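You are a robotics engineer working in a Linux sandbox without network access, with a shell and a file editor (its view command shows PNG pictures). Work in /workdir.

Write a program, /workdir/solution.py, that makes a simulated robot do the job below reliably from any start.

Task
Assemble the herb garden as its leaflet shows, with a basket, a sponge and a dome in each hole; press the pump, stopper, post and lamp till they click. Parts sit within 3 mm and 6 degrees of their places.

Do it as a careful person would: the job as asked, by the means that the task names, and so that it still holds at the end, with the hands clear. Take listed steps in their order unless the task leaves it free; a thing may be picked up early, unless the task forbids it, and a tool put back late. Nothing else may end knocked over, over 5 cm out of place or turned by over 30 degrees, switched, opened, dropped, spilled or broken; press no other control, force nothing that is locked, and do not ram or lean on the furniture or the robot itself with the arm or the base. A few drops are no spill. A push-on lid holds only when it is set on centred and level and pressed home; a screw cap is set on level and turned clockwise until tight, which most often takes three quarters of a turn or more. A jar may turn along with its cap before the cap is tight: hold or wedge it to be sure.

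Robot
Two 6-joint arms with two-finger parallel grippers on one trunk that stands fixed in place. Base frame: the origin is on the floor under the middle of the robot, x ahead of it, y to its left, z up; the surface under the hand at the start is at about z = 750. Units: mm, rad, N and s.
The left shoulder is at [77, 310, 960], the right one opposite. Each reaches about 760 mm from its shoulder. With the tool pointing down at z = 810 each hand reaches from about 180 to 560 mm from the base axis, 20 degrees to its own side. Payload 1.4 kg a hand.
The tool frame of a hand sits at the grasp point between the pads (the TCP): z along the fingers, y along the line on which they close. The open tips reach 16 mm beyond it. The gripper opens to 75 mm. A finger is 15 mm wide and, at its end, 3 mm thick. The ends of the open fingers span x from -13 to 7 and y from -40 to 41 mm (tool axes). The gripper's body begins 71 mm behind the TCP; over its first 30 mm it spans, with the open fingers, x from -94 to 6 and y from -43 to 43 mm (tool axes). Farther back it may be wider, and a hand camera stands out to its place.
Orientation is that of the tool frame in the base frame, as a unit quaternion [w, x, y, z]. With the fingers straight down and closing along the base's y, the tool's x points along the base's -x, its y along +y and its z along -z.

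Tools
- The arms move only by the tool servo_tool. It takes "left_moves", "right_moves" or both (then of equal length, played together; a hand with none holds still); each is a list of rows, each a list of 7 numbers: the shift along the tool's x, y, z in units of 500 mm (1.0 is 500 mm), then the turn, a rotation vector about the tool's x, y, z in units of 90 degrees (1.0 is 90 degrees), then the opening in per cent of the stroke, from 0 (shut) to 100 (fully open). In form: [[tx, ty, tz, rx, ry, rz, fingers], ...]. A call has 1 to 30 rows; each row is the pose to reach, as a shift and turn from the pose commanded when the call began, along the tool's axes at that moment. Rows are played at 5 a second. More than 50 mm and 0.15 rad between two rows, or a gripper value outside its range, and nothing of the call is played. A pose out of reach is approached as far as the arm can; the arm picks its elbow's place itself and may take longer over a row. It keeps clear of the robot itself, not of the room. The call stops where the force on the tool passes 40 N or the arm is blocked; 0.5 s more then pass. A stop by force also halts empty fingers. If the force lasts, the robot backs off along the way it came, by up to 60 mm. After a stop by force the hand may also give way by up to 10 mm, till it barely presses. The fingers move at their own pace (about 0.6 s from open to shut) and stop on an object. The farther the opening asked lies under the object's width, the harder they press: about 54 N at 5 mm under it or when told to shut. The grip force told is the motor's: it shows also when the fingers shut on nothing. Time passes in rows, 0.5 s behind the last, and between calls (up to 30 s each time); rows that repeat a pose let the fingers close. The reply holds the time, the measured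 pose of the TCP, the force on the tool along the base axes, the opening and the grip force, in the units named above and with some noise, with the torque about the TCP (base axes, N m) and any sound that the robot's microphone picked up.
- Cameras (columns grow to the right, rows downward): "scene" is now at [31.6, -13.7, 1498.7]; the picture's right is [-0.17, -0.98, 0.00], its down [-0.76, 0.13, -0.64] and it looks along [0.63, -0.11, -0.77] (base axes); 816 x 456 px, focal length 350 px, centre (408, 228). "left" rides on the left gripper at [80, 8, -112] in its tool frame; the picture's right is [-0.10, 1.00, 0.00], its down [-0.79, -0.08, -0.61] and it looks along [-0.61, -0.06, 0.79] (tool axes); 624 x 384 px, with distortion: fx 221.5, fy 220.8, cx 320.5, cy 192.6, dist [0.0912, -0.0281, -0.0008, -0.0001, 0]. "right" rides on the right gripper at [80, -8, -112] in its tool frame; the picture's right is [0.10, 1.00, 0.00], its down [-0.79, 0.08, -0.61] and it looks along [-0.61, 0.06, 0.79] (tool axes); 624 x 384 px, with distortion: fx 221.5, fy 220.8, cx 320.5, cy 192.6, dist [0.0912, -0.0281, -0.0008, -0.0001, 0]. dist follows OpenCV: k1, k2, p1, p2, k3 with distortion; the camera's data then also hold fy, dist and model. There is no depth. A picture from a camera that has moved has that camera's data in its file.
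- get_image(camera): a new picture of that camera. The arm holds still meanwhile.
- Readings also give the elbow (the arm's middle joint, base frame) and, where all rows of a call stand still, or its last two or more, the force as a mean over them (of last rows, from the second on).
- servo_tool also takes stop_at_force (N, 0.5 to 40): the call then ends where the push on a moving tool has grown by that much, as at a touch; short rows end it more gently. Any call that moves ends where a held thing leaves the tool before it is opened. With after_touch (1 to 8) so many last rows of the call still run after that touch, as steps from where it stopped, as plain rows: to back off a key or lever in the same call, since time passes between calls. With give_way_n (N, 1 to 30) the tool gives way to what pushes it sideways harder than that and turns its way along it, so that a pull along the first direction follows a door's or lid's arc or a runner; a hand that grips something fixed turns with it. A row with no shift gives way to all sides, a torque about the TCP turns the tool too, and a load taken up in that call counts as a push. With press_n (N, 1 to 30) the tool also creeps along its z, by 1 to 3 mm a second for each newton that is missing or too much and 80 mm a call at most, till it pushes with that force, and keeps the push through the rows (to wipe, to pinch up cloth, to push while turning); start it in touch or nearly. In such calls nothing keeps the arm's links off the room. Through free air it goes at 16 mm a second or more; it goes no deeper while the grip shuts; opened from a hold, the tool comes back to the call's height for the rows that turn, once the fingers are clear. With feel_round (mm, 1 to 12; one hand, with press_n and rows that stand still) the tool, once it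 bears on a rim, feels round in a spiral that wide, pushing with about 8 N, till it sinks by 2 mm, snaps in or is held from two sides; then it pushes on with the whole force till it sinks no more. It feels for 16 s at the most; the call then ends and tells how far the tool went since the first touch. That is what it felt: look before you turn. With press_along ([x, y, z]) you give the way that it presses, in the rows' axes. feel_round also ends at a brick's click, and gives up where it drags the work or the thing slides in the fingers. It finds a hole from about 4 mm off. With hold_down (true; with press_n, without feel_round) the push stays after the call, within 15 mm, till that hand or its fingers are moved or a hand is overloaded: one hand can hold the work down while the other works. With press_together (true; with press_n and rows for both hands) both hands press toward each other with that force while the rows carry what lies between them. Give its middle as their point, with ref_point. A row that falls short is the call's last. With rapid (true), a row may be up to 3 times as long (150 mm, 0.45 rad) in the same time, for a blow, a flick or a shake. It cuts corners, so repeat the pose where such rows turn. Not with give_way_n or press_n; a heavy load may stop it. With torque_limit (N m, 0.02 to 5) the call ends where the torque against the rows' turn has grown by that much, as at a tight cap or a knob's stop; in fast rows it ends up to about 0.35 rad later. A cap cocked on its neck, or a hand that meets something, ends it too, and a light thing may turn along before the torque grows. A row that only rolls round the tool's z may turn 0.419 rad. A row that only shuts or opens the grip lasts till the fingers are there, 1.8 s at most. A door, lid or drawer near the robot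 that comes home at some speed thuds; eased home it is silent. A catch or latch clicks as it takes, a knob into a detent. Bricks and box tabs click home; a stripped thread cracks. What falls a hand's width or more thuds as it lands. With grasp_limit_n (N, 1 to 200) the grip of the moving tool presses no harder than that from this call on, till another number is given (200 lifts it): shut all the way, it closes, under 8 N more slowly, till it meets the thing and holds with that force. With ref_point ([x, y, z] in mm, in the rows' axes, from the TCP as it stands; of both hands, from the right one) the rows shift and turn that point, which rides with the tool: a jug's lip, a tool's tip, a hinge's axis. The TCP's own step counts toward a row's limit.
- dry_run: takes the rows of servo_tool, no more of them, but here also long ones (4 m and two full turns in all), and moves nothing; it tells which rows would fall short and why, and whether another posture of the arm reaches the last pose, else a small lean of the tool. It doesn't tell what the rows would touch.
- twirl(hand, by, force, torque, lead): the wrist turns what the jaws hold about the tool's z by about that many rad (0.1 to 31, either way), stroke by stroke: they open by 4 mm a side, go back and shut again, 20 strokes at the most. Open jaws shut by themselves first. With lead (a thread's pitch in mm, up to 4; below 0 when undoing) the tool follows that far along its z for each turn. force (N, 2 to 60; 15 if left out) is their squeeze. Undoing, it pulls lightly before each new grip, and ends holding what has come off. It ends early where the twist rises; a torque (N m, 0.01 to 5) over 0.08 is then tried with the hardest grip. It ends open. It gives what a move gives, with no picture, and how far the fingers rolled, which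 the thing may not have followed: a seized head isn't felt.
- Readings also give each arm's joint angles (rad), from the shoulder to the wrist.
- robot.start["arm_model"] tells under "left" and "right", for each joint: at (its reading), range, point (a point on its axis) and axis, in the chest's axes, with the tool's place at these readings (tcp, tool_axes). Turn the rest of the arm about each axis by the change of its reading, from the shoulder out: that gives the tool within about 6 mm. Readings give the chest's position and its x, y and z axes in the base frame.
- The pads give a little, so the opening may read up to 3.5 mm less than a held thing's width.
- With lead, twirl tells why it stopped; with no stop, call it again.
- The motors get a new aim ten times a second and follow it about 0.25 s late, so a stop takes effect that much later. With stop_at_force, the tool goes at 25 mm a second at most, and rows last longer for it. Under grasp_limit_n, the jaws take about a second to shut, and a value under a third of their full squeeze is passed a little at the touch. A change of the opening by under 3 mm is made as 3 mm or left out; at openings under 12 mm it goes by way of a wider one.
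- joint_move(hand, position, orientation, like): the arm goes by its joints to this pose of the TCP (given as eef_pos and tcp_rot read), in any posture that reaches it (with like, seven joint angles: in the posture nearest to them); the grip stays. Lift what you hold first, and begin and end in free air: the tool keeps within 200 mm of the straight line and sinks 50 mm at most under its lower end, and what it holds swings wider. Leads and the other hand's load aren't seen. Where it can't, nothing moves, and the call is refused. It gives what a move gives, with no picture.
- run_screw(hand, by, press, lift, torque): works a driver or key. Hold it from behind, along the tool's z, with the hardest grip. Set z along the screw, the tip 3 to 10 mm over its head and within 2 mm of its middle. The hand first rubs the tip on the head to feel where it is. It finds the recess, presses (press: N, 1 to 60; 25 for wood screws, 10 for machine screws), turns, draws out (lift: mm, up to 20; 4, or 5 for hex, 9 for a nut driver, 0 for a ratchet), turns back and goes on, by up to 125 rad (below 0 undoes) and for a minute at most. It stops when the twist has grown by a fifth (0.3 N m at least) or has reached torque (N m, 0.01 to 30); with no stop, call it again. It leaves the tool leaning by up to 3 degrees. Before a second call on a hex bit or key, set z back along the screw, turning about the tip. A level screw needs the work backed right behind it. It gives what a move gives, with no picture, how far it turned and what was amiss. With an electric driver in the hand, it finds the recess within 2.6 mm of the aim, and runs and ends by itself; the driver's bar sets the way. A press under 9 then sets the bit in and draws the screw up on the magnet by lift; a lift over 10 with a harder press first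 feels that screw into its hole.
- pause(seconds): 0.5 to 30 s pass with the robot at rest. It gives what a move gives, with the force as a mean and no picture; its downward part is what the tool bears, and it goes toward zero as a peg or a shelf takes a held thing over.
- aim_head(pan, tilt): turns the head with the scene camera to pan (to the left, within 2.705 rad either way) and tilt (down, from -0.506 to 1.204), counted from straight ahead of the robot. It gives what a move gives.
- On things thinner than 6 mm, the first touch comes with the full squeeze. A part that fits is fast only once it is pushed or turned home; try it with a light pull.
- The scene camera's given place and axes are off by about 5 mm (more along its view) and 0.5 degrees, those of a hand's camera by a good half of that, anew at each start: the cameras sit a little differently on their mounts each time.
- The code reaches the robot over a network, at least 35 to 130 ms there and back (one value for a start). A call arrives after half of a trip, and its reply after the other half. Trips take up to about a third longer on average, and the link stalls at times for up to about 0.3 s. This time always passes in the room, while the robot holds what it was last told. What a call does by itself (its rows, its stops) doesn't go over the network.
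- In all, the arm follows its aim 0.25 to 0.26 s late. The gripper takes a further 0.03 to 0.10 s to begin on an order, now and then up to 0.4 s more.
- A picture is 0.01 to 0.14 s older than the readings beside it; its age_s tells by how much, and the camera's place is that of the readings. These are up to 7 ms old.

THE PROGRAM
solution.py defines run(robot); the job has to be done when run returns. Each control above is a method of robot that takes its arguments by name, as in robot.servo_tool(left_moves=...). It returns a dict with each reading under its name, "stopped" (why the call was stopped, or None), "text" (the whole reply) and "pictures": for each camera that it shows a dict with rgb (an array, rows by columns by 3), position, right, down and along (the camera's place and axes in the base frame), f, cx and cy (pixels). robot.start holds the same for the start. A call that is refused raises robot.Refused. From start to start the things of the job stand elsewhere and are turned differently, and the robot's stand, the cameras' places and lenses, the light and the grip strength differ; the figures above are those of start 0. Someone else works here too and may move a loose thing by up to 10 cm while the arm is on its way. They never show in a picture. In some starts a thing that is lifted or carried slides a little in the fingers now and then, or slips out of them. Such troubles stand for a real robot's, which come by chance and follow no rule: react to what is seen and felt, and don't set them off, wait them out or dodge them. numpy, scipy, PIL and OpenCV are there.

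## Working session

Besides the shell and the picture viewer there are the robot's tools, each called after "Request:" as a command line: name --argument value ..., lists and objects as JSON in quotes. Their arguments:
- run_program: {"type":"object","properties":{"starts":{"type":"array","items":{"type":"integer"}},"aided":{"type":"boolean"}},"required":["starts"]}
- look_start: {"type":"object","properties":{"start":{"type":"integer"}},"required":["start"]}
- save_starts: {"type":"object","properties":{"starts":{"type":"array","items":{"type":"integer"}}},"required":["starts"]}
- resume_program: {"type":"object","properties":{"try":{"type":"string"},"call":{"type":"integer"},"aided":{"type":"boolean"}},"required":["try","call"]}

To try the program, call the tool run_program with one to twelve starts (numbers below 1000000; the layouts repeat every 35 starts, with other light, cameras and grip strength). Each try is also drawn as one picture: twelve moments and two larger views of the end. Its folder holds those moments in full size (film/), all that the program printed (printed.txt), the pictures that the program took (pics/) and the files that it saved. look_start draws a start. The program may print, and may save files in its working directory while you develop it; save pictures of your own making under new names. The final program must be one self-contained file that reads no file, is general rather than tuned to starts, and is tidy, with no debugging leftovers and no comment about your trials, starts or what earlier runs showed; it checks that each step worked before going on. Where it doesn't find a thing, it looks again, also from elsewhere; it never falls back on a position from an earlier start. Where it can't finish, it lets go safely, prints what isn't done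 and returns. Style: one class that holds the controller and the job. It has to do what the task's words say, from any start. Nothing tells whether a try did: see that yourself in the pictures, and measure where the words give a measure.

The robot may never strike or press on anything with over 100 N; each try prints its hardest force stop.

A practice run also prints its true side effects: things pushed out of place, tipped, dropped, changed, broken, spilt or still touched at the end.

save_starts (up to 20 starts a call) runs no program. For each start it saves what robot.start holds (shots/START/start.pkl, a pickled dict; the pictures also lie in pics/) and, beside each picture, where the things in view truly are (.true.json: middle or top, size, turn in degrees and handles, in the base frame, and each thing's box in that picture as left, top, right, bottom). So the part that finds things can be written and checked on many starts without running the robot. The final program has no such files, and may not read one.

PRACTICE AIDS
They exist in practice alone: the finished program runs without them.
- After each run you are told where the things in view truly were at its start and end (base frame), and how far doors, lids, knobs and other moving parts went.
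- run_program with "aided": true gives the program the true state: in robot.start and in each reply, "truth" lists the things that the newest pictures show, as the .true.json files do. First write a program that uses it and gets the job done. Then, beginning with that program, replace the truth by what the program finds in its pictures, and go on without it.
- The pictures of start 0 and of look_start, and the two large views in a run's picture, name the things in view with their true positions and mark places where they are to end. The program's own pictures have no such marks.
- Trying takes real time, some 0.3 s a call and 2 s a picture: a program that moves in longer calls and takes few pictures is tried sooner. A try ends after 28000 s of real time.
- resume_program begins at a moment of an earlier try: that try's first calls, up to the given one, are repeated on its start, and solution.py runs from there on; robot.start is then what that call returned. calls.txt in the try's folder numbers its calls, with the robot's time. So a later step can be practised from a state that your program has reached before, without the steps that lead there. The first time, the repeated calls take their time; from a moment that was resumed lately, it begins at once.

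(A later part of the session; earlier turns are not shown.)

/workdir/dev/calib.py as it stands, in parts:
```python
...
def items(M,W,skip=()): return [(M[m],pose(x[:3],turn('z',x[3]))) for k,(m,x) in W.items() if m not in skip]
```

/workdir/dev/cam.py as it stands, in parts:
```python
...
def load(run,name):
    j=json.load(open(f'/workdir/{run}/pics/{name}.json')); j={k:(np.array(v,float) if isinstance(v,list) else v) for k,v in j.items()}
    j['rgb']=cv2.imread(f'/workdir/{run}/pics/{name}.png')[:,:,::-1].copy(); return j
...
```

```bash
cd /workdir; cat runs/009_start4/printed.txt | head -14
```

```text
dither 3.5 [ 0.4  0.3 -2.4] [ 0  2  3 -4  1  1] | down [-0.8  0.9 -1.1] [0 1 3 0 1 3]
dither 3.3 [-0.1  0.4 -0.9] [ 0  2 -1  2 -1 -2] | down [-0.1  0.4 -0.1] [ 0  1  0  1 -1  0]
dither 3.4 [-0.5  0.6 -3.7] [ 1  5  3 -3  0  1] | down [ 0.5 -0.   2.1] [-1 -2 -5  7  0  1]
dither 3.4 [-0.7  1.  -4.2] [ 0  8  0  2 -3  0] | down [-0.5  0.9 -3.8] [ 0  2 10 -7 -3  0]
dither 3.3 [-0.2  1.8 -2.3] [0 0 5 1 3 1] | down [0.4 0.3 0.8] [-2 -3  2  0  1  1]
dither 3.4 [-0.9  0.  -3.1] [ 1  7 -2  3  0  2] | down [-1.3 -0.3 -1. ] [3 1 2 0 0 2]
dither2 4.8 [-1.1  1.1 -3.1] [ 0  3  4  1 -1  1] | down [-0.6  1.8 -3.1] [-2  0 10 -3  1  2]
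dither2 4.7 [-0.7  0.9 -4.8] [ 0  8 -1  2  0 -1] | down [-0.3  0.3 -2.8] [ 0  6 -3  3  1 -1]
dither2 5.0 [-0.3  2.4 -5.1] [-2  4 11 -3  0  2] | down [-0.2  0.6 -1.1] [-1 -3  9 -6  2  2]
dither2 4.8 [ 0.4 -0.8 -0.4] [ 1  3 -1 -2  1 -1] | down [ 0.3 -0.4  1.5] [-1 -3  2 -3  1 -1]
dither2 4.9 [-0.4  1.2 -2.6] [-1  4  0  4 -1 -1] | down [-0.3  1.2 -2.8] [-1  1  9 -5  1 -1]
dither2 5.0 [-0.4  1.3 -1.4] [-2 -1  7 -1 -2  1] | down [-0.3  0.2  3.4] [ 0 -4 -7  9  0  1]
iter 4.1 [-0.1  0.7][-0.9  1.1][1.  0.2][0.4 1.1][ 0.4  1.1 -0.5] [-1  3 -1  4  3  2] | down [ 1.2 -0.9  3.5] [ -1  -2 -10   5   3   2]
iter 4.2 [-0.   1.4][-0.4  1.9][0.4 0.2][ 0.8 -1.5][ 0.8 -1.5  1. ] [ 1  4 -9  2  1 -2] | down [-0.4  0.8 -2. ] [  1  -3  15 -10   1  -1]
```

```bash
cd /workdir; ls; ls dev runs; cat dev/base0.py
```

```text
dev
pics
runs
shots
solution.py
start0
dev:
base0.py
bundle.py
c1.pkl
c1.py
c2.pkl
c2.py
c3.pkl
c3.py
calib.py
cam.py
kin.py
m.png
mont.py
sheet0.png
sheet1.png
sheet2.png
tab.py
vis.py
zoom.py

runs:
002_start1
004_start0
005_start4
006_start24
007_start10
008_start24
009_start4
import numpy as np, cv2, pickle, os, time
from scipy.spatial.transform import Rotation as Rot
DOWN=np.diag([-1.,1.,-1.])
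def rz(d): return Rot.from_euler('z',d,degrees=True).as_matrix()
def ry(d): return Rot.from_euler('y',d,degrees=True).as_matrix()
def rx(d): return Rot.from_euler('x',d,degrees=True).as_matrix()
def quat2R(q): return Rot.from_quat([q[1],q[2],q[3],q[0]]).as_matrix()
class B:
    def __init__(s,robot):
        s.r=robot; s.last=robot.start; s.grip={'left':100,'right':100}; s.n=0; s.log=[]
    def pose(s,h): return np.array(s.last[h+'_eef_pos'],float),quat2R(s.last[h+'_tcp_rot'])
    def call(s,name,**k):
        o=getattr(s.r,name)(**k)
        if 'left_eef_pos' in o: s.last=o
        s.log.append((name,k,{a:b for a,b in o.items() if a!='pictures'}))
        return o
    def move(s,h,p,R=None,grip=None,step=30,rstep=0.12,hold=1,**k):
        p0,R0=s.pose(h)
        if R is None: R=R0
        if grip is not None: s.grip[h]=grip
        d=R0.T@(np.array(p,float)-p0); w=Rot.from_matrix(R0.T@R).as_rotvec()
        n=int(max(1,np.ceil(np.linalg.norm(d)/step),np.ceil(np.linalg.norm(w)/rstep)))
        rows=[[*(d*i/n/500),*(w*i/n/(np.pi/2)),s.grip[h]] for i in list(range(1,n+1))+[n]*hold]
        rows=[[float(v) for v in r] for r in rows]
        o=s.call('servo_tool',**{h+'_moves':rows},**k)
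        p1,R1=s.pose(h)
        print('move',h,np.round(p,1),'err',np.round(p1-p,1),np.round(np.degrees(Rot.from_matrix(R1@R.T).as_rotvec()),1),o['stopped'],list(o.get('pictures',{})),o[h+'_force'],o[h+'_joint angles'])
        return o
    def pic(s,c,tag=''):
        o=s.call('get_image',camera=c); s.n+=1
        pickle.dump((o,{a:b for a,b in s.last.items() if a!='pictures'}),open(f'p{s.n:03d}_{c}{tag}.pkl','wb'))
        return o['pictures'][c]
LO=np.array([-2.583,-1.536,0.035,-1.536,0.035,-2.059]);HI=np.array([3.019,2.059,3.054,1.536,3.107,2.059])
def ik(h,p,R):
    sg=1 if h=='right' else -1
    W=np.array(p,float)-R@[44,0,166.3]-[60,-300*sg,960]
    psi=np.arctan2(W[1],W[0]); A=rz(-np.degrees(psi))@R
    z=A[:,2]; phi=np.arctan2(-z[2],z[0]); side=np.arcsin(np.clip(z[1],-1,1))
    r=np.hypot(W[0],W[1])-20-74*np.cos(phi); hh=W[2]+74*np.sin(phi)
    d=np.hypot(r,hh); L1,L2=264,252.24
    c=(d*d-L1*L1-L2*L2)/(2*L1*L2)
    if c>1: return None,-(d-L1-L2)/100-0.01
    bend=np.arccos(max(c,-1))
    q1=np.arctan2(r,hh)-np.arctan2(L2*np.sin(bend),L1+L2*np.cos(bend))
    q3=bend+np.pi/2-np.arctan2(245,60)
    q4=phi-q1-(q3-np.pi/2)
    Bm=(ry(np.degrees(phi))@rz(np.degrees(side))@np.array([[0,0,1],[0,1,0],[-1,0,0.]])).T@A
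    roll=np.arctan2(Bm[1,0],Bm[0,0])
    q=np.array([sg*psi,q1,q3,q4,np.pi/2-sg*side,sg*roll])
    return q,min((q-LO).min(),(HI-q).min(),bend-0.15)
def ori(yaw,tilt=0): return rz(yaw)@ry(-tilt)@DOWN
def fk(h,q):
    sg=1 if h=='right' else -1
    d=np.degrees
    R=rz(d(sg*q[0])); p=np.array([60,-300*sg,960.])+R@[20,0,0]
    R=R@ry(d(q[1])); p=p+R@[0,0,264]
    R=R@ry(d(q[2])-90); p=p+R@[245,0,60]
    R=R@ry(d(q[3])); p=p+R@[74,0,0]
    R=R@rz(sg*(90-d(q[4])))@np.array([[0,0,1],[0,1,0],[-1,0,0.]])@rz(d(sg*q[5]))
    return p+R@[44,0,166.3],R
class C(B):
    def __init__(s,robot):
        super().__init__(robot); s.cmd={h:s.pose(h) for h in('left','right')}
    def q(s,h): return np.delete(s.last[h+'_joint angles'],2)
    def go(s,h,p,R=None,grip=None,step=30,rstep=0.12,hold=0,quiet=True,**k):
        p0,R0=s.cmd[h]
        if R is None: R=R0
        if grip is not None: s.grip[h]=grip
        d=R0.T@(np.array(p,float)-p0); w=Rot.from_matrix(R0.T@R).as_rotvec()
        n=int(max(1,np.ceil(np.linalg.norm(d)/step),np.ceil(np.linalg.norm(w)/rstep)))
        rows=[[float(v) for v in [*(d*i/n/500),*(w*i/n/(np.pi/2)),s.grip[h]]] for i in list(range(1,n+1))+[n]*hold]
        o=s.call('servo_tool',**{h+'_moves':rows},**k)
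        s.cmd[h]=(np.array(p,float),R); s.log[-1][1]['cmd']=s.cmd[h]
        ex=[l for l in o['text'].split('\n') if not l.startswith(('left_','right_','chest','head','time','left joints','right joints'))]
        if o['stopped'] or ex: print('  !!',o['stopped'],ex)
        if o['stopped'] or 'out of reach' in o['text']: s.cmd[h]=s.pose(h)
        if not quiet: print('go',h,np.round(p,1),'err',np.round(s.pose(h)[0]-p,1),o[h+'_force'],o[h+'_opening'],o[h+'_finger_force'])
        return o
    def v(s,h,p,yaw,tilt,pic=True,**k):
        m=ik(h,p,ori(yaw,tilt))[1]
        if m<0.01: print('unreach',p,yaw,tilt,m); return
        s.go(h,p,ori(yaw,tilt),hold=1,**k)
        if pic: return s.pic(h)
```

```bash
cd /workdir; cat dev/vis.py; cat dev/calib.py
```

```text
import numpy as np, cv2
from scipy.spatial import ConvexHull
from scipy.spatial.transform import Rotation

def pose(p=(0,0,0), R=None):
    T=np.eye(4); T[:3,3]=p
    if R is not None: T[:3,:3]=R
    return T
def turn(axis, deg): return Rotation.from_euler(axis, deg, degrees=True).as_matrix()
def inv(T): return pose(-T[:3,:3].T@T[:3,3], T[:3,:3].T)
def at(T, P): return np.asarray(P,float)@T[:3,:3].T+T[:3,3]
def unit(v): return v/np.maximum(np.linalg.norm(v,axis=-1,keepdims=True),1e-9)
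def twist(x): return pose(x[:3], Rotation.from_rotvec(x[3:6]).as_matrix())

def circle(r,z,x=0,y=0,n=40):
    a=np.arange(n)*2*np.pi/n
    return np.c_[x+r*np.cos(a),y+r*np.sin(a),np.full(n,float(z))]
def rect(w,d,z,x=0,y=0,r=0):
    pts=[]
    for k,(sx,sy) in enumerate(((1,1),(-1,1),(-1,-1),(1,-1))):
        for a in (np.linspace(0,np.pi/2,5) if r else [0])+k*np.pi/2*np.ones(1):
            pts.append((x+sx*(w/2-r)+r*np.cos(a),y+sy*(d/2-r)+r*np.sin(a),z))
    return np.array(pts,float)
def solid(lower,upper,tint,hole=False,rings=(0,1),sides=True,hides=True,step=4.0,crease=True):
    """edges of the body between two rings"""
    nl,nu=np.roll(lower,-1,0),np.roll(upper,-1,0)
    N=unit(np.cross(nl-lower+nu-upper,upper-lower))*(-1 if hole else 1)
    up=unit(np.cross(upper[1]-upper[0],upper[2]-upper[1])); rows=[]
    def edge(a,b,n1,n2,sharp):
        n=int(np.linalg.norm(b-a)/step+0.863) or 1
        for t in (np.arange(n)+.5)/n: rows.append(np.r_[a+t*(b-a),unit(b-a),n1,n2,sharp,tint])
    for i in range(len(lower)):
        if 0 in rings: edge(lower[i],nl[i],-up,N[i],False)
        if 1 in rings: edge(upper[i],nu[i],up,N[i],crease)
        if sides and not hole: edge(lower[i],upper[i],N[i-1],N[i],False)
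    hulls=[]
    if hides and not hole:
        hulls=[np.vstack([np.c_[N,-(N*lower).sum(1)],np.r_[up,-up@upper[0]],np.r_[-up,up@lower[0]]])]
    return np.array(rows).reshape(-1,14),hulls
def join(*parts): return np.vstack([p[0] for p in parts]),[h for p in parts for h in p[1]]
def hidden(P,eye,hulls,grow=-0.3):
    out=np.zeros(len(P),bool); D=P-eye
    for H in hulls:
        a=H[:,:3]@eye+H[:,3]-grow; b=D@H[:,:3].T
        with np.errstate(divide='ignore',invalid='ignore'): t=-a/b
        enter=np.where(b<0,t,-np.inf).max(1); leave=np.where(b>0,t,np.inf).min(1)
        out|=(np.maximum(enter,0)<np.minimum(leave,1))
    return out
WHITE,BLACK,GREEN,BLUE,BROWN,CLEAR,WOOD,METAL=range(8)
LUM=np.array([.33,.34,.33])
TINT=np.array([LUM,-LUM,[-1,1,0],[-.7,0,.7],-LUM,[-.7,0,.7],[.7,0,-.7],[-.7,0,.7]])
def view(pic):
    u,_,v=np.linalg.svd(np.array([pic['right'],pic['down'],pic['along']],float).T)
    return dict(rgb=cv2.GaussianBlur(pic['rgb'].astype(np.float32),(0,0),0.7),T=pose(pic['position'],u@v),
        f=np.array([pic['f'],pic.get('fy',pic['f'])]),c=np.array([pic['cx'],pic['cy']])-OFF,dist=np.array(pic.get('dist',np.zeros(5)),float))
OFF=0.0
def project(v,X):
    x=X[...,0]/np.maximum(X[...,2],1); y=X[...,1]/np.maximum(X[...,2],1)
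    k1,k2,p1,p2,k3=v['dist']; r=np.minimum(x*x+y*y,3.0); g=1+r*(k1+r*(k2+r*k3))
    return np.stack([x*g+2*p1*x*y+p2*(r+2*x*x),y*g+p1*(r+2*y*y)+2*p2*x*y],-1)*v['f']+v['c']
def outline(v,model,T,others=()):
    """visible edge points of model at T (object->camera): points, pixels, inward normals, colour weights"""
    E=np.c_[model[0],np.arange(len(model[0]))]; eye=inv(T)[:3,3]; to=unit(eye-E[:,:3])
    fa,fb=(E[:,6:9]*to).sum(1),(E[:,9:12]*to).sum(1)
    rim=(fa>0)!=(fb>0); crease=(E[:,12]>0)&(fa>0.15)&(fb>0.15)
    keep=rim|crease; E,crease,fa=E[keep],crease[keep],fa[keep]
    X=at(T,E[:,:3]); uv=project(v,X); h,w=v['rgb'].shape[:2]
    keep=(X[:,2]>20)&(uv[:,0]>4)&(uv[:,0]<w-5)&(uv[:,1]>4)&(uv[:,1]<h-5)
    keep[keep]=~hidden(E[keep,:3],eye,model[1])
    for m,To in others:
        I=inv(To); keep[keep]=~hidden(at(I,X[keep]),I[:3,3],m[1],1.0)
    E,X,uv,crease,fa=E[keep],X[keep],uv[keep],crease[keep],fa[keep]
    t=unit(project(v,at(T,E[:,:3]+0.1*E[:,3:6]))-uv); n=np.c_[-t[:,1],t[:,0]]
    a,b=E[:,6:9],E[:,9:12]
    inward=np.where(crease[:,None],-(b-a*(a*b).sum(1)[:,None]),-(a+b))
    n*=np.sign(((project(v,at(T,E[:,:3]+0.1*inward))-uv)*n).sum(1))[:,None]
    W=np.where(crease[:,None],LUM,TINT[E[:,13].astype(int)])
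    v['idx']=E[:,14].astype(int)
    return E[:,:3],uv,n,W,crease
def sample(img,uv):
    sh=uv.shape[:-1]; u=uv.reshape(-1,sh[-1],2).astype(np.float32)
    return cv2.remap(img,u[...,0],u[...,1],cv2.INTER_LINEAR,borderMode=cv2.BORDER_REPLICATE).reshape(*sh,-1)
def seek(v,uv,n,W,reach):
    s=np.arange(-reach-1.5,reach+1.6,0.5); t=np.c_[-n[:,1],n[:,0]]
    prof=sum((sample(v['rgb'],uv[:,None]+s[None,:,None]*n[:,None]+k*t[:,None])*W[:,None]).sum(2) for k in(-1,0,1))/3
    g=prof[:,4:]-prof[:,:-4]; s=s[2:-2]
    mid=g[:,1:-1]; peak=(mid>=g[:,:-2])&(mid>g[:,2:])
    score=np.where(peak,np.maximum(mid,0)*np.exp(-0.5*(s[1:-1]/reach)**2),0)
    i=score.argmax(1)+1; r=np.arange(len(g)); a,b,c=g[r,i-1],g[r,i],g[r,i+1]
    d=s[i]+0.25*(a-c)/np.minimum(a-2*b+c,-1e-6)
    ok=score.max(1)>0
    return np.where(ok,d,0),np.where(ok,b,0)
import sys; sys.path.insert(0,'/workdir/dev')
from vis import *
import vis, cam, zoom, pickle, glob, os
from scipy.optimize import least_squares
np.set_printoptions(suppress=True,linewidth=170,precision=2)
PAR=dict(tw=240,td=135,th=80,tr=12,wall=4,bw=34,bd=30,bh=80,pw=15,py=82,ph=97,sx=20,sy=0,sw=49,sd=39,sh=9,sf=3,fl=3,
 dw=230,dd=125,dr=8,dt=3,hx=72,hy=28,hr=17,fy=-42,fr=10,kw=10,kd=34,ky=5,kh=27,
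 lw=200,ld=46,lr=10,ly=-82,lz0=0,lz1=14,aw=22,az=14,cw=26,ch=24,
 ow=22,oh=168,qw=15,qh=182,
 br=20,bi=17,bz=38,bH=48,b1=15.5,b0=11, gr=13.5,g0=9.5,gH=55,gi=4,mw=42,md=32,mh=32,nr=4,nx=0,ny=0,nH=42,ur=13,uz=10,uH=20,u0=9,
 er=24,e1=20,e2=30,e3=33,e4=35.5,f1=23.5,f2=21,f3=16,f4=6,
 w1=290,d1=300,h1=8,r1=10,w2=290,d2=310)
def models(p):
    g=type('P',(),p)
    box=lambda w,d,z0,z1,t,x=0,y=0,r=0,**k: solid(rect(w,d,z0,x,y,r),rect(w,d,z1,x,y,r),t,**k)
    cyl=lambda r0,z0,r1,z1,t,x=0,y=0,**k: solid(circle(r0,z0,x,y),circle(r1,z1,x,y),t,**k)
    M={}
    walls=[(np.zeros((0,14)),b[1]) for s in(-1,1) for b in(box(g.tw-g.tr,g.wall,0,g.th,0,y=s*(g.td-g.wall)/2),box(g.wall,g.td-g.tr,0,g.th,0,x=s*(g.tw-g.wall)/2))]
    M['tank']=join(box(g.tw,g.td,0,g.th,WHITE,r=g.tr,hides=False,sides=False,rings=(1,),step=8),box(g.tw-2*g.wall,g.td-2*g.wall,0,g.th,WHITE,r=g.tr-g.wall,hole=True,rings=(1,),step=8),*walls,
        box(g.bw,g.bd,0,g.bh,WHITE,y=g.td/2+g.bd/2,r=3,rings=(1,)),box(g.pw,g.pw,g.bh,g.ph,BLACK,y=g.py,step=3,crease=False),
        box(g.sw,g.sd,g.fl,g.sh,GREEN,g.sx,g.sy,hides=False,crease=False),box(g.sw-2*g.sf,g.sd-2*g.sf,g.fl,g.sh,GREEN,g.sx,g.sy,hole=True,crease=False),
        *[(np.zeros((0,14)),b[1]) for s in(-1,1) for b in(box(g.sw,g.sf,g.fl,g.sh,0,g.sx,g.sy+s*(g.sd-g.sf)/2),box(g.sf,g.sd,g.fl,g.sh,0,g.sx+s*(g.sw-g.sf)/2,g.sy))])
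    M['deck']=join(box(g.dw,g.dd,0,g.dt,GREEN,r=g.dr,step=8,crease=False,sides=False),*[cyl(g.hr,0,g.hr,g.dt,GREEN,a*g.hx,b*g.hy,hole=True,rings=(1,),crease=False) for a in(-1,1) for b in(-1,1)],
        cyl(g.fr,0,g.fr,g.dt,GREEN,0,g.fy,hole=True,rings=(1,),crease=False),box(g.kw,g.kd,g.dt,g.kh,WHITE,y=g.ky,rings=(1,),sides=False))
    M['lamp']=join(box(g.lw,g.ld,g.lz0,g.lz1,CLEAR,y=g.ly,r=g.lr,step=6),box(g.aw,-g.ly-g.ld/2-g.cw/2,g.lz0,g.az,CLEAR,y=(g.ly+g.ld/2-g.cw/2)/2),box(g.cw,g.cw,0,g.ch,WHITE))
    M['post']=join(box(g.ow,g.ow,0,g.oh,METAL,crease=False,step=8),box(g.qw,g.qw,g.oh,g.qh,BLACK,crease=False,step=3))
    M['basket']=join(cyl(g.br,g.bz,g.br,g.bH,BLACK),cyl(g.bi,g.bz,g.bi,g.bH,WHITE,hole=True,rings=(1,)),cyl(g.b0,0,g.b1,g.bz,BLACK,rings=(),sides=False))
    M['sponge']=join(cyl(g.g0,0,g.gr,g.gH,BROWN,rings=(1,)),cyl(g.gi,g.gH-3,g.gi,g.gH,WHITE,hole=True,rings=(1,)))
    M['pump']=join(box(g.mw,g.md,0,g.mh,BLACK),cyl(g.nr,g.mh,g.nr,g.nH,BLACK,g.nx,g.ny,rings=(1,),sides=False))
    M['stopper']=join(cyl(g.ur,g.uz,g.ur,g.uH,BLUE),cyl(g.u0,0,g.u0,g.uz,BLUE,rings=(0,)))
    M['dome']=join(cyl(g.er,0,g.f1,g.e1,CLEAR,rings=(0,)),cyl(g.f1,g.e1,g.f2,g.e2,CLEAR,rings=()),cyl(g.f2,g.e2,g.f3,g.e3,CLEAR,rings=()))
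    M['tray1']=box(g.w1,g.d1,0,g.h1,WOOD,r=g.r1,step=10,rings=(1,),sides=False,hides=False,crease=False)
    M['tray2']=box(g.w2,g.d2,0,g.h1,WOOD,r=g.r1,step=10,rings=(1,),sides=False,hides=False,crease=False)
    return M
def draw(v,items,sc=2,box=None,occ=()):
    im=cv2.resize(np.clip(v['rgb'],0,255).astype(np.uint8)[:,:,::-1],None,fx=sc,fy=sc,interpolation=cv2.INTER_CUBIC)
    im=(255*(im/255.)**.75).astype(np.uint8)
    for i,(m,T) in enumerate(items):
        P,uv,n,W,cr=outline(v,m,T,[x for j,x in enumerate(items) if j!=i]+list(occ))
        for u,c in zip(uv,cr): cv2.circle(im,tuple(np.round(((u+.5)*sc-.5)*8).astype(int)),8,(0,255,255) if c else (0,0,255),-1,cv2.LINE_AA,3)
    if box: im=im[box[1]*sc:box[3]*sc,box[0]*sc:box[2]*sc]
    return im
PAR.update(sx=0,w2=280,w1=275,d1=315)
def hull(pts):
    return np.unique(np.round(ConvexHull(np.array(pts,float)).equations,4),axis=0)
def gripper(op):
    H=[]
    for s in(-1,1):
        H.append(hull([(x,s*(op/2+y),z) for z,x0,t in((20,-10,5),(-15,-40,9),(-50,-65,20),(-75,-70,24)) for x in(x0,11) for y in(-3,t)]))
    H.append(hull([(x,y,z) for x in(-94,11) for y in(-50,50) for z in(-64,-200)]))
    return np.zeros((0,14)),H
def Tq(p,q): return pose(p,Rotation.from_quat(list(q[1:])+list(q[:1])).as_matrix())
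def shots(run):
    out=[]
    for f in sorted(glob.glob(f'/workdir/runs/{run}/p[0-9]*.pkl')):
        o,st=pickle.load(open(f,'rb')); c=list(o['pictures'])[0]; v=view(o['pictures'][c]); v['cam']=c; v['name']=run[:3]+os.path.basename(f)[:4]; v['run']=run; v['T0']=v['T'].copy(); v['occ']=[]; v['st']=st
        if c!='scene':
            v['tool']=Tq(st[c+'_eef_pos'],st[c+'_tcp_rot']); v['occ']=[(gripper(st[c+'_opening']),inv(v['T'])@v['tool'])]; v['q']=np.delete(st[c+'_joint angles'],2)
        out.append(v)
    return out
def gather(v,items,Tc):
    I=inv(Tc); it=[(m,I@T) for m,T in items]; out=[]
    for i,(m,T) in enumerate(it):
        P,uv,n,W,cr=outline(v,m,T,[x for j,x in enumerate(it) if j!=i and np.linalg.norm(x[1][:3,3]-T[:3,3])<260]+v['occ'])
        out.append((at(items[i][1],P),uv,n,W))
    return [np.concatenate(x) for x in zip(*out)]
def response(v,uv,n,W,gap=1.5):
    d=((sample(v['rgb'],uv+gap*n)-sample(v['rgb'],uv-gap*n))*W).sum(-1)
    return np.tanh(d/15)
def coarse(v,items,rng=6,n=600):
    P,uv,nn,W=gather(v,items,v['T'])
    if len(P)<30: return
    k=np.random.RandomState(0).permutation(len(P))[:n]; P,nn,W=P[k],nn[k],W[k]
    X=at(inv(v['T']),P); a=np.arange(-rng,rng+.1,.75)
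    w=np.array([(x,y,z) for x in a for y in a for z in (-4.5,-3,-1.5,0,1.5,3,4.5)])
    Rs=Rotation.from_rotvec(np.radians(w)).as_matrix()
    sc=response(v,project(v,X@Rs),nn,W,2.5).mean(1)
    v['T']=v['T']@pose(R=Rs[sc.argmax()])
def refine(v,items,reaches=(8,6,4,3,2,2,2)):
    for reach in reaches:
        P,uv,n,W=gather(v,items,v['T'])
        if len(P)<30: v['q_']=(0,0,0); return
        d,s=seek(v,uv,n,W,reach); X=at(inv(v['T']),P); w0=np.clip(s/12,0,1)
        J=np.stack([((project(v,at(inv(twist(e)),X))-uv)*n).sum(1)/e.sum() for e in np.diag([.1]*3+[1e-3]*3)],1)
        D=inv(v['T0'])@v['T']; x0=np.r_[D[:3,3],Rotation.from_matrix(D[:3,:3]).as_rotvec()]; pr=np.array([1/15]*3+[1/.08]*3)**2
        x=np.zeros(6)
        for it in range(6):
            r=d-J@x; w=w0/(1+(r/(reach/4))**2)**2
            x=np.linalg.solve(J.T@(J*w[:,None])+np.diag(pr),J.T@(w*d)-pr*x0)
        v['T']=v['T']@twist(x)
    v['q_']=(len(P),float(np.mean((np.abs(d)<1)&(s>5))),float(np.sqrt((w*r*r).sum()/w.sum())))
def err(v):
    Tt=v['T']@inv(v['T0'])@v['tool']
    return Tt[:3,3]-v['tool'][:3,3],np.degrees(Rotation.from_matrix(Tt[:3,:3]@v['tool'][:3,:3].T).as_rotvec())
def world(tank,deck,pump):
    W={'tank':('tank',[tank[0]+15*np.sin(np.radians(tank[2])),tank[1]-15*np.cos(np.radians(tank[2])),750,tank[2]]),'deck':('deck',[*deck,774,-90]),'post':('post',[deck[0]+200,deck[1]+80,774,-90]),'lamp':('lamp',[deck[0]+210,deck[1],774,-90]),
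       'tray2':('tray2',[deck[0]+82,deck[1],772,-90]),'tray1':('tray1',[pump[0]+108,pump[1]+70,772,-90]),'pump':('pump',[*pump,774,-90]),'stopper':('stopper',[pump[0],pump[1]+110,774,-90])}
    for i in range(4):
        W[f'b{i}']=('basket',[pump[0]+230,pump[1]+69.5+71*(i-1.5),774,0]); W[f's{i}']=('sponge',[pump[0]+158,pump[1]+69.5+71*(i-1.5),774,0]); W[f'd{i}']=('dome',[pump[0]+82,pump[1]+69.7+72.3*(i-1.5),774,0])
    return {k:[m,np.array(x,float)] for k,(m,x) in W.items()}
def items(M,W,skip=()): return [(M[m],pose(x[:3],turn('z',x[3]))) for k,(m,x) in W.items() if m not in skip]
```

View /workdir/start0/pics/000_scene.png

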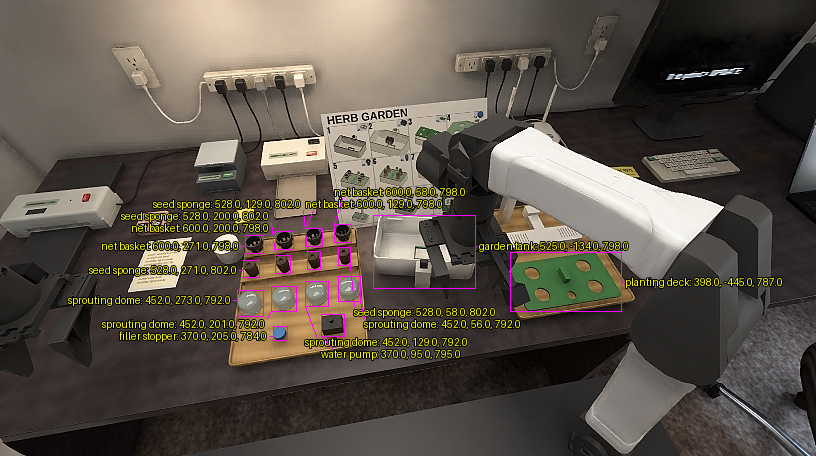

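```bash
cd /workdir; for r in runs/00*; do echo $r; ls $r | head -50 | tr '\n' ' '; echo; done; cat dev/mont.py; cat dev/bundle.py; cat dev/c3.py; python3 -c "
import pickle,sys
sys.path.insert(0,'dev')
d=pickle.load(open('dev/c3.pkl','rb'))
print(type(d),len(d))
for x in d:
    if isinstance(x,dict): print({k:(round(v,1) if isinstance(v,(int,float)) else '..') for k,v in x.items()})
"
```

```text
runs/002_start1
pics 
runs/004_start0
calls.txt film film.png p001_scene.pkl p002_scene.pkl pics printed.txt solution.py 
runs/005_start4
calls.txt film film.png log.pkl p001_scene.pkl p002_scene.pkl p003_right.pkl p004_right.pkl p005_right.pkl p006_right.pkl p007_right.pkl pics printed.txt solution.py 
runs/006_start24
calls.txt film film.png log.pkl p001_scene.pkl p002_left.pkl p003_left.pkl p004_left.pkl p005_left.pkl p006_left.pkl p007_left.pkl p008_left.pkl p009_left.pkl p010_left.pkl p011_right.pkl p012_right.pkl p013_right.pkl p014_right.pkl p015_right.pkl p016_right.pkl p017_right.pkl p018_right.pkl p019_right.pkl p020_right.pkl p021_right.pkl p022_right.pkl p023_right.pkl p024_right.pkl p025_right.pkl p026_right.pkl p027_right.pkl p028_right.pkl pics printed.txt solution.py 
runs/007_start10
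calls.txt film film.png log.pkl p001_right.pkl p002_right.pkl p003_right.pkl p004_right.pkl p005_right.pkl p006_right.pkl p007_right.pkl p008_right.pkl p009_right.pkl p010_right.pkl p011_right.pkl p012_right.pkl p013_right.pkl p014_right.pkl p015_right.pkl p016_right.pkl p017_right.pkl p018_right.pkl p019_right.pkl p020_right.pkl p021_right.pkl p022_right.pkl p023_right.pkl p024_right.pkl p025_right.pkl p026_right.pkl p027_right.pkl p028_right.pkl p029_right.pkl p030_right.pkl p031_left.pkl p032_left.pkl p033_left.pkl p034_scene.pkl p035_left.pkl p036_scene.pkl p037_left.pkl p038_left.pkl p039_left.pkl p040_left.pkl p041_left.pkl p042_left.pkl p043_left.pkl p044_left.pkl p045_left.pkl p046_left.pkl 
runs/008_start24
calls.txt film film.png log.pkl p001_right.pkl p002_right.pkl p003_right.pkl p004_right.pkl p005_scene.pkl p006_right.pkl p007_scene.pkl p008_right.pkl p009_right.pkl p010_right.pkl pics printed.txt solution.py 
runs/009_start4
calls.txt film film.png log.pkl p001_scene.pkl p002_left.pkl pics printed.txt solution.py 
import sys,cv2,numpy as np
def mont(files,out,cols=2,scale=1.0,crop=None,label=True):
    ims=[]
    for f in files:
        im=cv2.imread(f) if isinstance(f,str) else f
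        if crop: im=im[crop[1]:crop[3],crop[0]:crop[2]]
        im=cv2.resize(im,None,fx=scale,fy=scale,interpolation=cv2.INTER_CUBIC if scale>1 else cv2.INTER_AREA)
        if label and isinstance(f,str): cv2.putText(im,f.split('/')[-1][:-4],(3,14),0,0.5,(0,255,255),1)
        ims.append(im)
    H=max(i.shape[0] for i in ims);W=max(i.shape[1] for i in ims)
    ims=[np.pad(i,((0,H-i.shape[0]),(0,W-i.shape[1]),(0,0))) for i in ims]
    while len(ims)%cols: ims.append(ims[0]*0)
    cv2.imwrite(out,np.vstack([np.hstack(ims[i:i+cols]) for i in range(0,len(ims),cols)]))
if __name__=='__main__':
    crop=None; a=sys.argv[1:]
    if ',' in a[2]: crop=[int(v) for v in a.pop(2).split(',')]
    mont(a[2:],'/workdir/dev/m.png',int(a[0]),float(a[1]),crop)
from calib import *
def bundle(V,WW,PAR,fixed,reaches,mk=models,free=lambda k:False,psig=5.,only=None):
    names=[k for k in PAR if k not in fixed and (only is None or k in only)]; P0=dict(PAR)
    objs=[(r,k) for r in WW for k in WW[r]]; W0={o:WW[o[0]][o[1]][1].copy() for o in objs}
    for reach in reaches:
        M=mk(PAR); dM={m:np.zeros((len(M[m][0]),3,len(names))) for m in M}
        for j,k in enumerate(names):
            M2=mk({**PAR,k:PAR[k]+1e-3})
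            for m in M:
                if len(M2[m][0])==len(M[m][0]): dM[m][:,:,j]=(M2[m][0][:,:3]-M[m][0][:,:3])/1e-3
        n0=len(names); n1=n0+4*len(objs); N=n1+6*len(V); blocks=[]
        for vi,v in enumerate(V):
            W=WW[v['run']]; I=inv(v['T']); it=[(m,I@T) for m,T in items(M,W)]
            for i,(k,(mn,x)) in enumerate(W.items()):
                m,T=it[i]
                P,uv,n,Wt,cr=outline(v,m,T,[y for j,y in enumerate(it) if j!=i and np.linalg.norm(y[1][:3,3]-T[:3,3])<260]+v['occ'])
                if len(P)<3: continue
                d,s=seek(v,uv,n,Wt,reach); X=at(T,P)
                g=np.stack([((project(v,X+e)-uv)*n).sum(1)/.01 for e in np.eye(3)*.01],1)
                go=g@T[:3,:3]; gw=g@v['T'][:3,:3].T
                J=np.c_[np.einsum('nk,nkj->nj',go,dM[mn][v['idx']]),gw,np.cross(P,go)[:,2]*np.pi/180,-g,-np.cross(X,g)]
                oi=n0+4*objs.index((v['run'],k)); cols=np.r_[0:n0,oi:oi+4,n1+6*vi:n1+6*vi+6]
                blocks.append((cols,J,d,np.clip(s/12,0,1)))
        pr=np.zeros(N); x0=np.zeros(N); pr[:n0]=1/psig**2; x0[:n0]=[PAR[k]-P0[k] for k in names]
        for i,o in enumerate(objs):
            pr[n0+4*i:n0+4*i+4]=1/np.array([5,5,.01,2] if free(o[1]) else [.1,.1,.01,.2])**2; x0[n0+4*i:n0+4*i+4]=WW[o[0]][o[1]][1]-W0[o]
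        for i,v in enumerate(V):
            D=inv(v['T0'])@v['T']; x0[n1+6*i:n1+6*i+6]=np.r_[D[:3,3],Rotation.from_matrix(D[:3,:3]).as_rotvec()]; pr[n1+6*i:n1+6*i+6]=np.array([1/15]*3+[1/.08]*3)**2
        x=np.zeros(N)
        for it in range(5):
            H=np.diag(pr); b=-pr*x0; ss=sw=nn=0
            for cols,J,d,w0 in blocks:
                r=d-J@x[cols]; w=w0/(1+(r/(reach/2.5))**2)**2
                H[np.ix_(cols,cols)]+=J.T@(J*w[:,None]); b[cols]+=J.T@(w*d); ss+=(w*r*r).sum(); sw+=w.sum(); nn+=len(w)
            x=np.linalg.solve(H,b)
        for j,k in enumerate(names): PAR[k]+=x[j]
        for i,o in enumerate(objs): WW[o[0]][o[1]][1]+=x[n0+4*i:n0+4*i+4]
        for i,v in enumerate(V): v['T']=v['T']@twist(x[n1+6*i:n1+6*i+6])
        print(reach,round(np.sqrt(ss/sw),3),round(sw/nn,3))
    sd=np.sqrt(np.diag(np.linalg.inv(H)))
    print(' '.join(f'{k}={PAR[k]:.1f}'+('?' if sd[j]>1 else '') for j,k in enumerate(names)))
from bundle import *
exec(open('base0.py').read())
V,WW,PAR=pickle.load(open('c2.pkl','rb'))
V1=pickle.load(open('c1.pkl','rb'))[0]
M=models(PAR); names={v['name'] for v in V}
prev=None
for v in V1:
    if v['name'] not in names: v['T']=v['T0']@inv(prev['T0'])@prev['T']; V.append(v)
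    else: prev=[x for x in V if x['name']==v['name']][0]
V.sort(key=lambda v:v['name'])
for v in V:
    if v['cam']=='scene': continue
    refine(v,items(M,WW[v['run']],('post',)),(4,3,2,2,2))
    Tt=v['T']@inv(v['T0'])@v['tool']; q=ik(v['cam'],Tt[:3,3],Tt[:3,:3])[0]
    print(v['name'],v['cam'][0],np.round(v['q_'][:2],2),*[e.round(1) for e in err(v)],np.round(1000*(q-v['q'])).astype(int),v['q'].round(2))
pickle.dump((V,WW,PAR),open('c3.pkl','wb'))
<class 'tuple'> 3
{'006_start24': '..', '007_start10': '..'}
{'tw': 240, 'td': np.float64(134.6), 'th': np.float64(74.1), 'tr': np.float64(13.4), 'wall': np.float64(3.9), 'bw': np.float64(35.8), 'bd': np.float64(30.3), 'bh': np.float64(73.1), 'pw': np.float64(15.5), 'py': np.float64(82.7), 'ph': np.float64(94.7), 'sx': np.float64(0.1), 'sy': np.float64(0.2), 'sw': np.float64(49.9), 'sd': np.float64(39.9), 'sh': np.float64(11.9), 'sf': np.float64(3.1), 'fl': np.float64(6.7), 'dw': 230, 'dd': 125, 'dr': np.float64(10.2), 'dt': np.float64(4.1), 'hx': np.float64(65.8), 'hy': np.float64(28.9), 'hr': np.float64(17.0), 'fy': np.float64(-42.0), 'fr': np.float64(9.7), 'kw': np.float64(11.2), 'kd': np.float64(33.2), 'ky': np.float64(5.5), 'kh': np.float64(24.4), 'lw': np.float64(199.5), 'ld': np.float64(47.4), 'lr': np.float64(11.9), 'ly': np.float64(-83.4), 'lz0': 0, 'lz1': np.float64(15.9), 'aw': np.float64(28.6), 'az': np.float64(16.1), 'cw': np.float64(27.6), 'ch': np.float64(26.1), 'ow': np.float64(24.0), 'oh': np.float64(158.8), 'qw': np.float64(14.7), 'qh': np.float64(180.5), 'br': 20, 'bi': np.float64(15.9), 'bz': np.float64(36.0), 'bH': 48, 'b1': np.float64(15.5), 'b0': 11, 'gr': np.float64(14.1), 'g0': 9.5, 'gH': 55, 'gi': np.float64(3.7), 'mw': 42, 'md': np.float64(31.0), 'mh': np.float64(29.0), 'nr': np.float64(3.9), 'nx': np.float64(0.3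), 'ny': np.float64(0.2), 'nH': np.float64(41.3), 'ur': 13, 'uz': np.float64(8.2), 'uH': 20, 'u0': np.float64(9.3), 'er': np.float64(24.2), 'e1': np.float64(14.9), 'e2': np.float64(31.2), 'e3': np.float64(31.5), 'e4': np.float64(35.5), 'f1': np.float64(22.7), 'f2': np.float64(22.7), 'f3': np.float64(15.3), 'f4': np.float64(6.0), 'w1': np.float64(279.8), 'd1': np.float64(320.9), 'h1': np.float64(8.1), 'r1': np.float64(11.6), 'w2': np.float64(279.3), 'd2': np.float64(318.7)}
```

```bash
cd /workdir; ls shots/0 shots/0/pics; cat shots/0/pics/*scene.true.json | head -c 2500; cat dev/zoom.py; cat dev/cam.py
```

```text
shots/0:
pics
start.pkl

shots/0/pics:
000_left.json
000_left.png
000_left.true.json
000_right.json
000_right.png
000_right.true.json
000_scene.json
000_scene.png
000_scene.true.json
{"time_s": 0.0, "things": [{"name": "garden tank", "centre": [525.0, -134.0, 798.0], "size": [240.0, 165.0, 97.0], "yaw": 76.0, "tilt": 0, "foot_top_z": [750.0, 847.0], "box": [373, 215, 475, 288]}, {"name": "planting deck", "centre": [398.0, -445.0, 787.0], "size": [230.0, 125.0, 27.0], "yaw": -90.0, "tilt": 0, "foot_top_z": [774.0, 801.0], "box": [510, 252, 621, 311]}, {"name": "net basket", "centre": [600.0, 271.0, 798.0], "size": [40.0, 40.0, 48.0], "yaw": -90.0, "tilt": 0, "foot_top_z": [774.0, 822.0], "box": [245, 235, 263, 253]}, {"name": "seed sponge", "centre": [528.0, 271.0, 802.0], "size": [27.0, 27.0, 55.0], "yaw": -90.0, "tilt": 0, "foot_top_z": [774.0, 829.0], "box": [243, 260, 259, 277]}, {"name": "sprouting dome", "centre": [452.0, 273.0, 792.0], "size": [48.0, 48.0, 36.0], "yaw": -90.0, "tilt": 0, "foot_top_z": [774.0, 809.0], "box": [237, 290, 263, 316]}, {"name": "net basket", "centre": [600.0, 200.0, 798.0], "size": [40.0, 40.0, 48.0], "yaw": -90.0, "tilt": 0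, "foot_top_z": [774.0, 822.0], "box": [275, 231, 293, 249]}, {"name": "seed sponge", "centre": [528.0, 200.0, 802.0], "size": [27.0, 27.0, 55.0], "yaw": -90.0, "tilt": 0, "foot_top_z": [774.0, 829.0], "box": [275, 255, 290, 273]}, {"name": "sprouting dome", "centre": [452.0, 201.0, 792.0], "size": [48.0, 48.0, 36.0], "yaw": -90.0, "tilt": 0, "foot_top_z": [774.0, 809.0], "box": [271, 286, 296, 311]}, {"name": "net basket", "centre": [600.0, 129.0, 798.0], "size": [40.0, 40.0, 48.0], "yaw": -90.0, "tilt": 0, "foot_top_z": [774.0, 822.0], "box": [305, 228, 322, 246]}, {"name": "seed sponge", "centre": [528.0, 129.0, 802.0], "size": [27.0, 27.0, 55.0], "yaw": -90.0, "tilt": 0, "foot_top_z": [774.0, 829.0], "box": [307, 251, 320, 269]}, {"name": "sprouting dome", "centre": [452.0, 129.0, 792.0], "size": [48.0, 48.0, 36.0], "yaw": -90.0, "tilt": 0, "foot_top_z": [774.0, 809.0], "box": [305, 281, 328, 306]}, {"name": "net basket", "centre": [600.0, 58.0, 798.0], "size": [40.0, 40.0, 48.0], "yaw": -90.0, "tilt": 0, "foot_top_z": [774.0, 822.0], "box": [334, 224, 351, 242]}, {"name": "seed sponge", "centre": [528.0, 58.0, 802.0], "size": [27.0, 27.0, 55.0], "yaw": -90.0, "tilt": 0, "foot_top_z": [774.0, 829.0], "box": [338, 247, 350, 265]}, {"name": "sprouting dome", "centre": [452.0, 56.0, 792.0], "size": [48.0, 48.0, 36.0], "yaw": -90.0, "tilt": 0, "foot_top_z": [774.0, 809.0], "box": [338, 276, 360, 301]}, {"name": "water pump", "centre": [370.0, 95.0, 795.0], "size": [42.0, 32.0, 42.0]import sys,cv2,numpy as np
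def zoom(f,box,sc,gamma=1.0,grid=True):
    im=cv2.imread(f) if isinstance(f,str) else f
    x0,y0,x1,y1=box; im=im[y0:y1,x0:x1]
    im=cv2.resize(im,None,fx=sc,fy=sc,interpolation=cv2.INTER_CUBIC)
    im=(255*(im/255.)**gamma).astype(np.uint8)
    if grid:
        st=10 if sc>=4 else 20
        for x in range((x0+st-1)//st*st,x1,st):
            X=int((x-x0+.5)*sc); cv2.line(im,(X,0),(X,6),(0,255,255),1)
            if x%(2*st)==0: cv2.putText(im,str(x),(X-12,18),0,0.4,(0,255,255),1)
        for y in range((y0+st-1)//st*st,y1,st):
            Y=int((y-y0+.5)*sc); cv2.line(im,(0,Y),(6,Y),(0,255,255),1)
            if y%(2*st)==0: cv2.putText(im,str(y),(8,Y+4),0,0.4,(0,255,255),1)
    return im
def pack(ims,W=1800,out='/workdir/dev/m.png'):
    rows=[];cur=[];w=0
    for i in ims:
        if cur and w+i.shape[1]>W: rows.append(cur);cur=[];w=0
        cur.append(i);w+=i.shape[1]+4
    rows.append(cur);R=[]
    for r in rows:
        H=max(i.shape[0] for i in r)+4
        R.append(np.hstack([np.pad(i,((0,H-i.shape[0]),(0,4),(0,0))) for i in r]))
    Wm=max(r.shape[1] for r in R)
    cv2.imwrite(out,np.vstack([np.pad(r,((0,0),(0,Wm-r.shape[1]),(0,0))) for r in R]))
import numpy as np,cv2,pickle,json
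def load(run,name):
    j=json.load(open(f'/workdir/{run}/pics/{name}.json')); j={k:(np.array(v,float) if isinstance(v,list) else v) for k,v in j.items()}
    j['rgb']=cv2.imread(f'/workdir/{run}/pics/{name}.png')[:,:,::-1].copy(); return j
def KD(c): return np.array([[c['f'],0,c['cx']],[0,c.get('fy',c['f']),c['cy']],[0,0,1.]]),np.array(c.get('dist',np.zeros(5)),float)
def axes(c):
    u,_,v=np.linalg.svd(np.array([c['right'],c['down'],c['along']]).T); return u@v
def ray(c,uv):
    K,D=KD(c); n=cv2.undistortPoints(np.array(uv,float).reshape(-1,1,2),K,D).reshape(-1,2)
    return np.c_[n,np.ones(len(n))]@axes(c).T
def onz(c,uv,z):
    d=ray(c,uv); return c['position']+d*((z-c['position'][2])/d[:,2])[:,None]
def proj(c,P):
    K,D=KD(c); X=(np.array(P,float).reshape(-1,3)-c['position'])@axes(c)
    return cv2.projectPoints(X,np.zeros(3),np.zeros(3),K,D)[0].reshape(-1,2)
```

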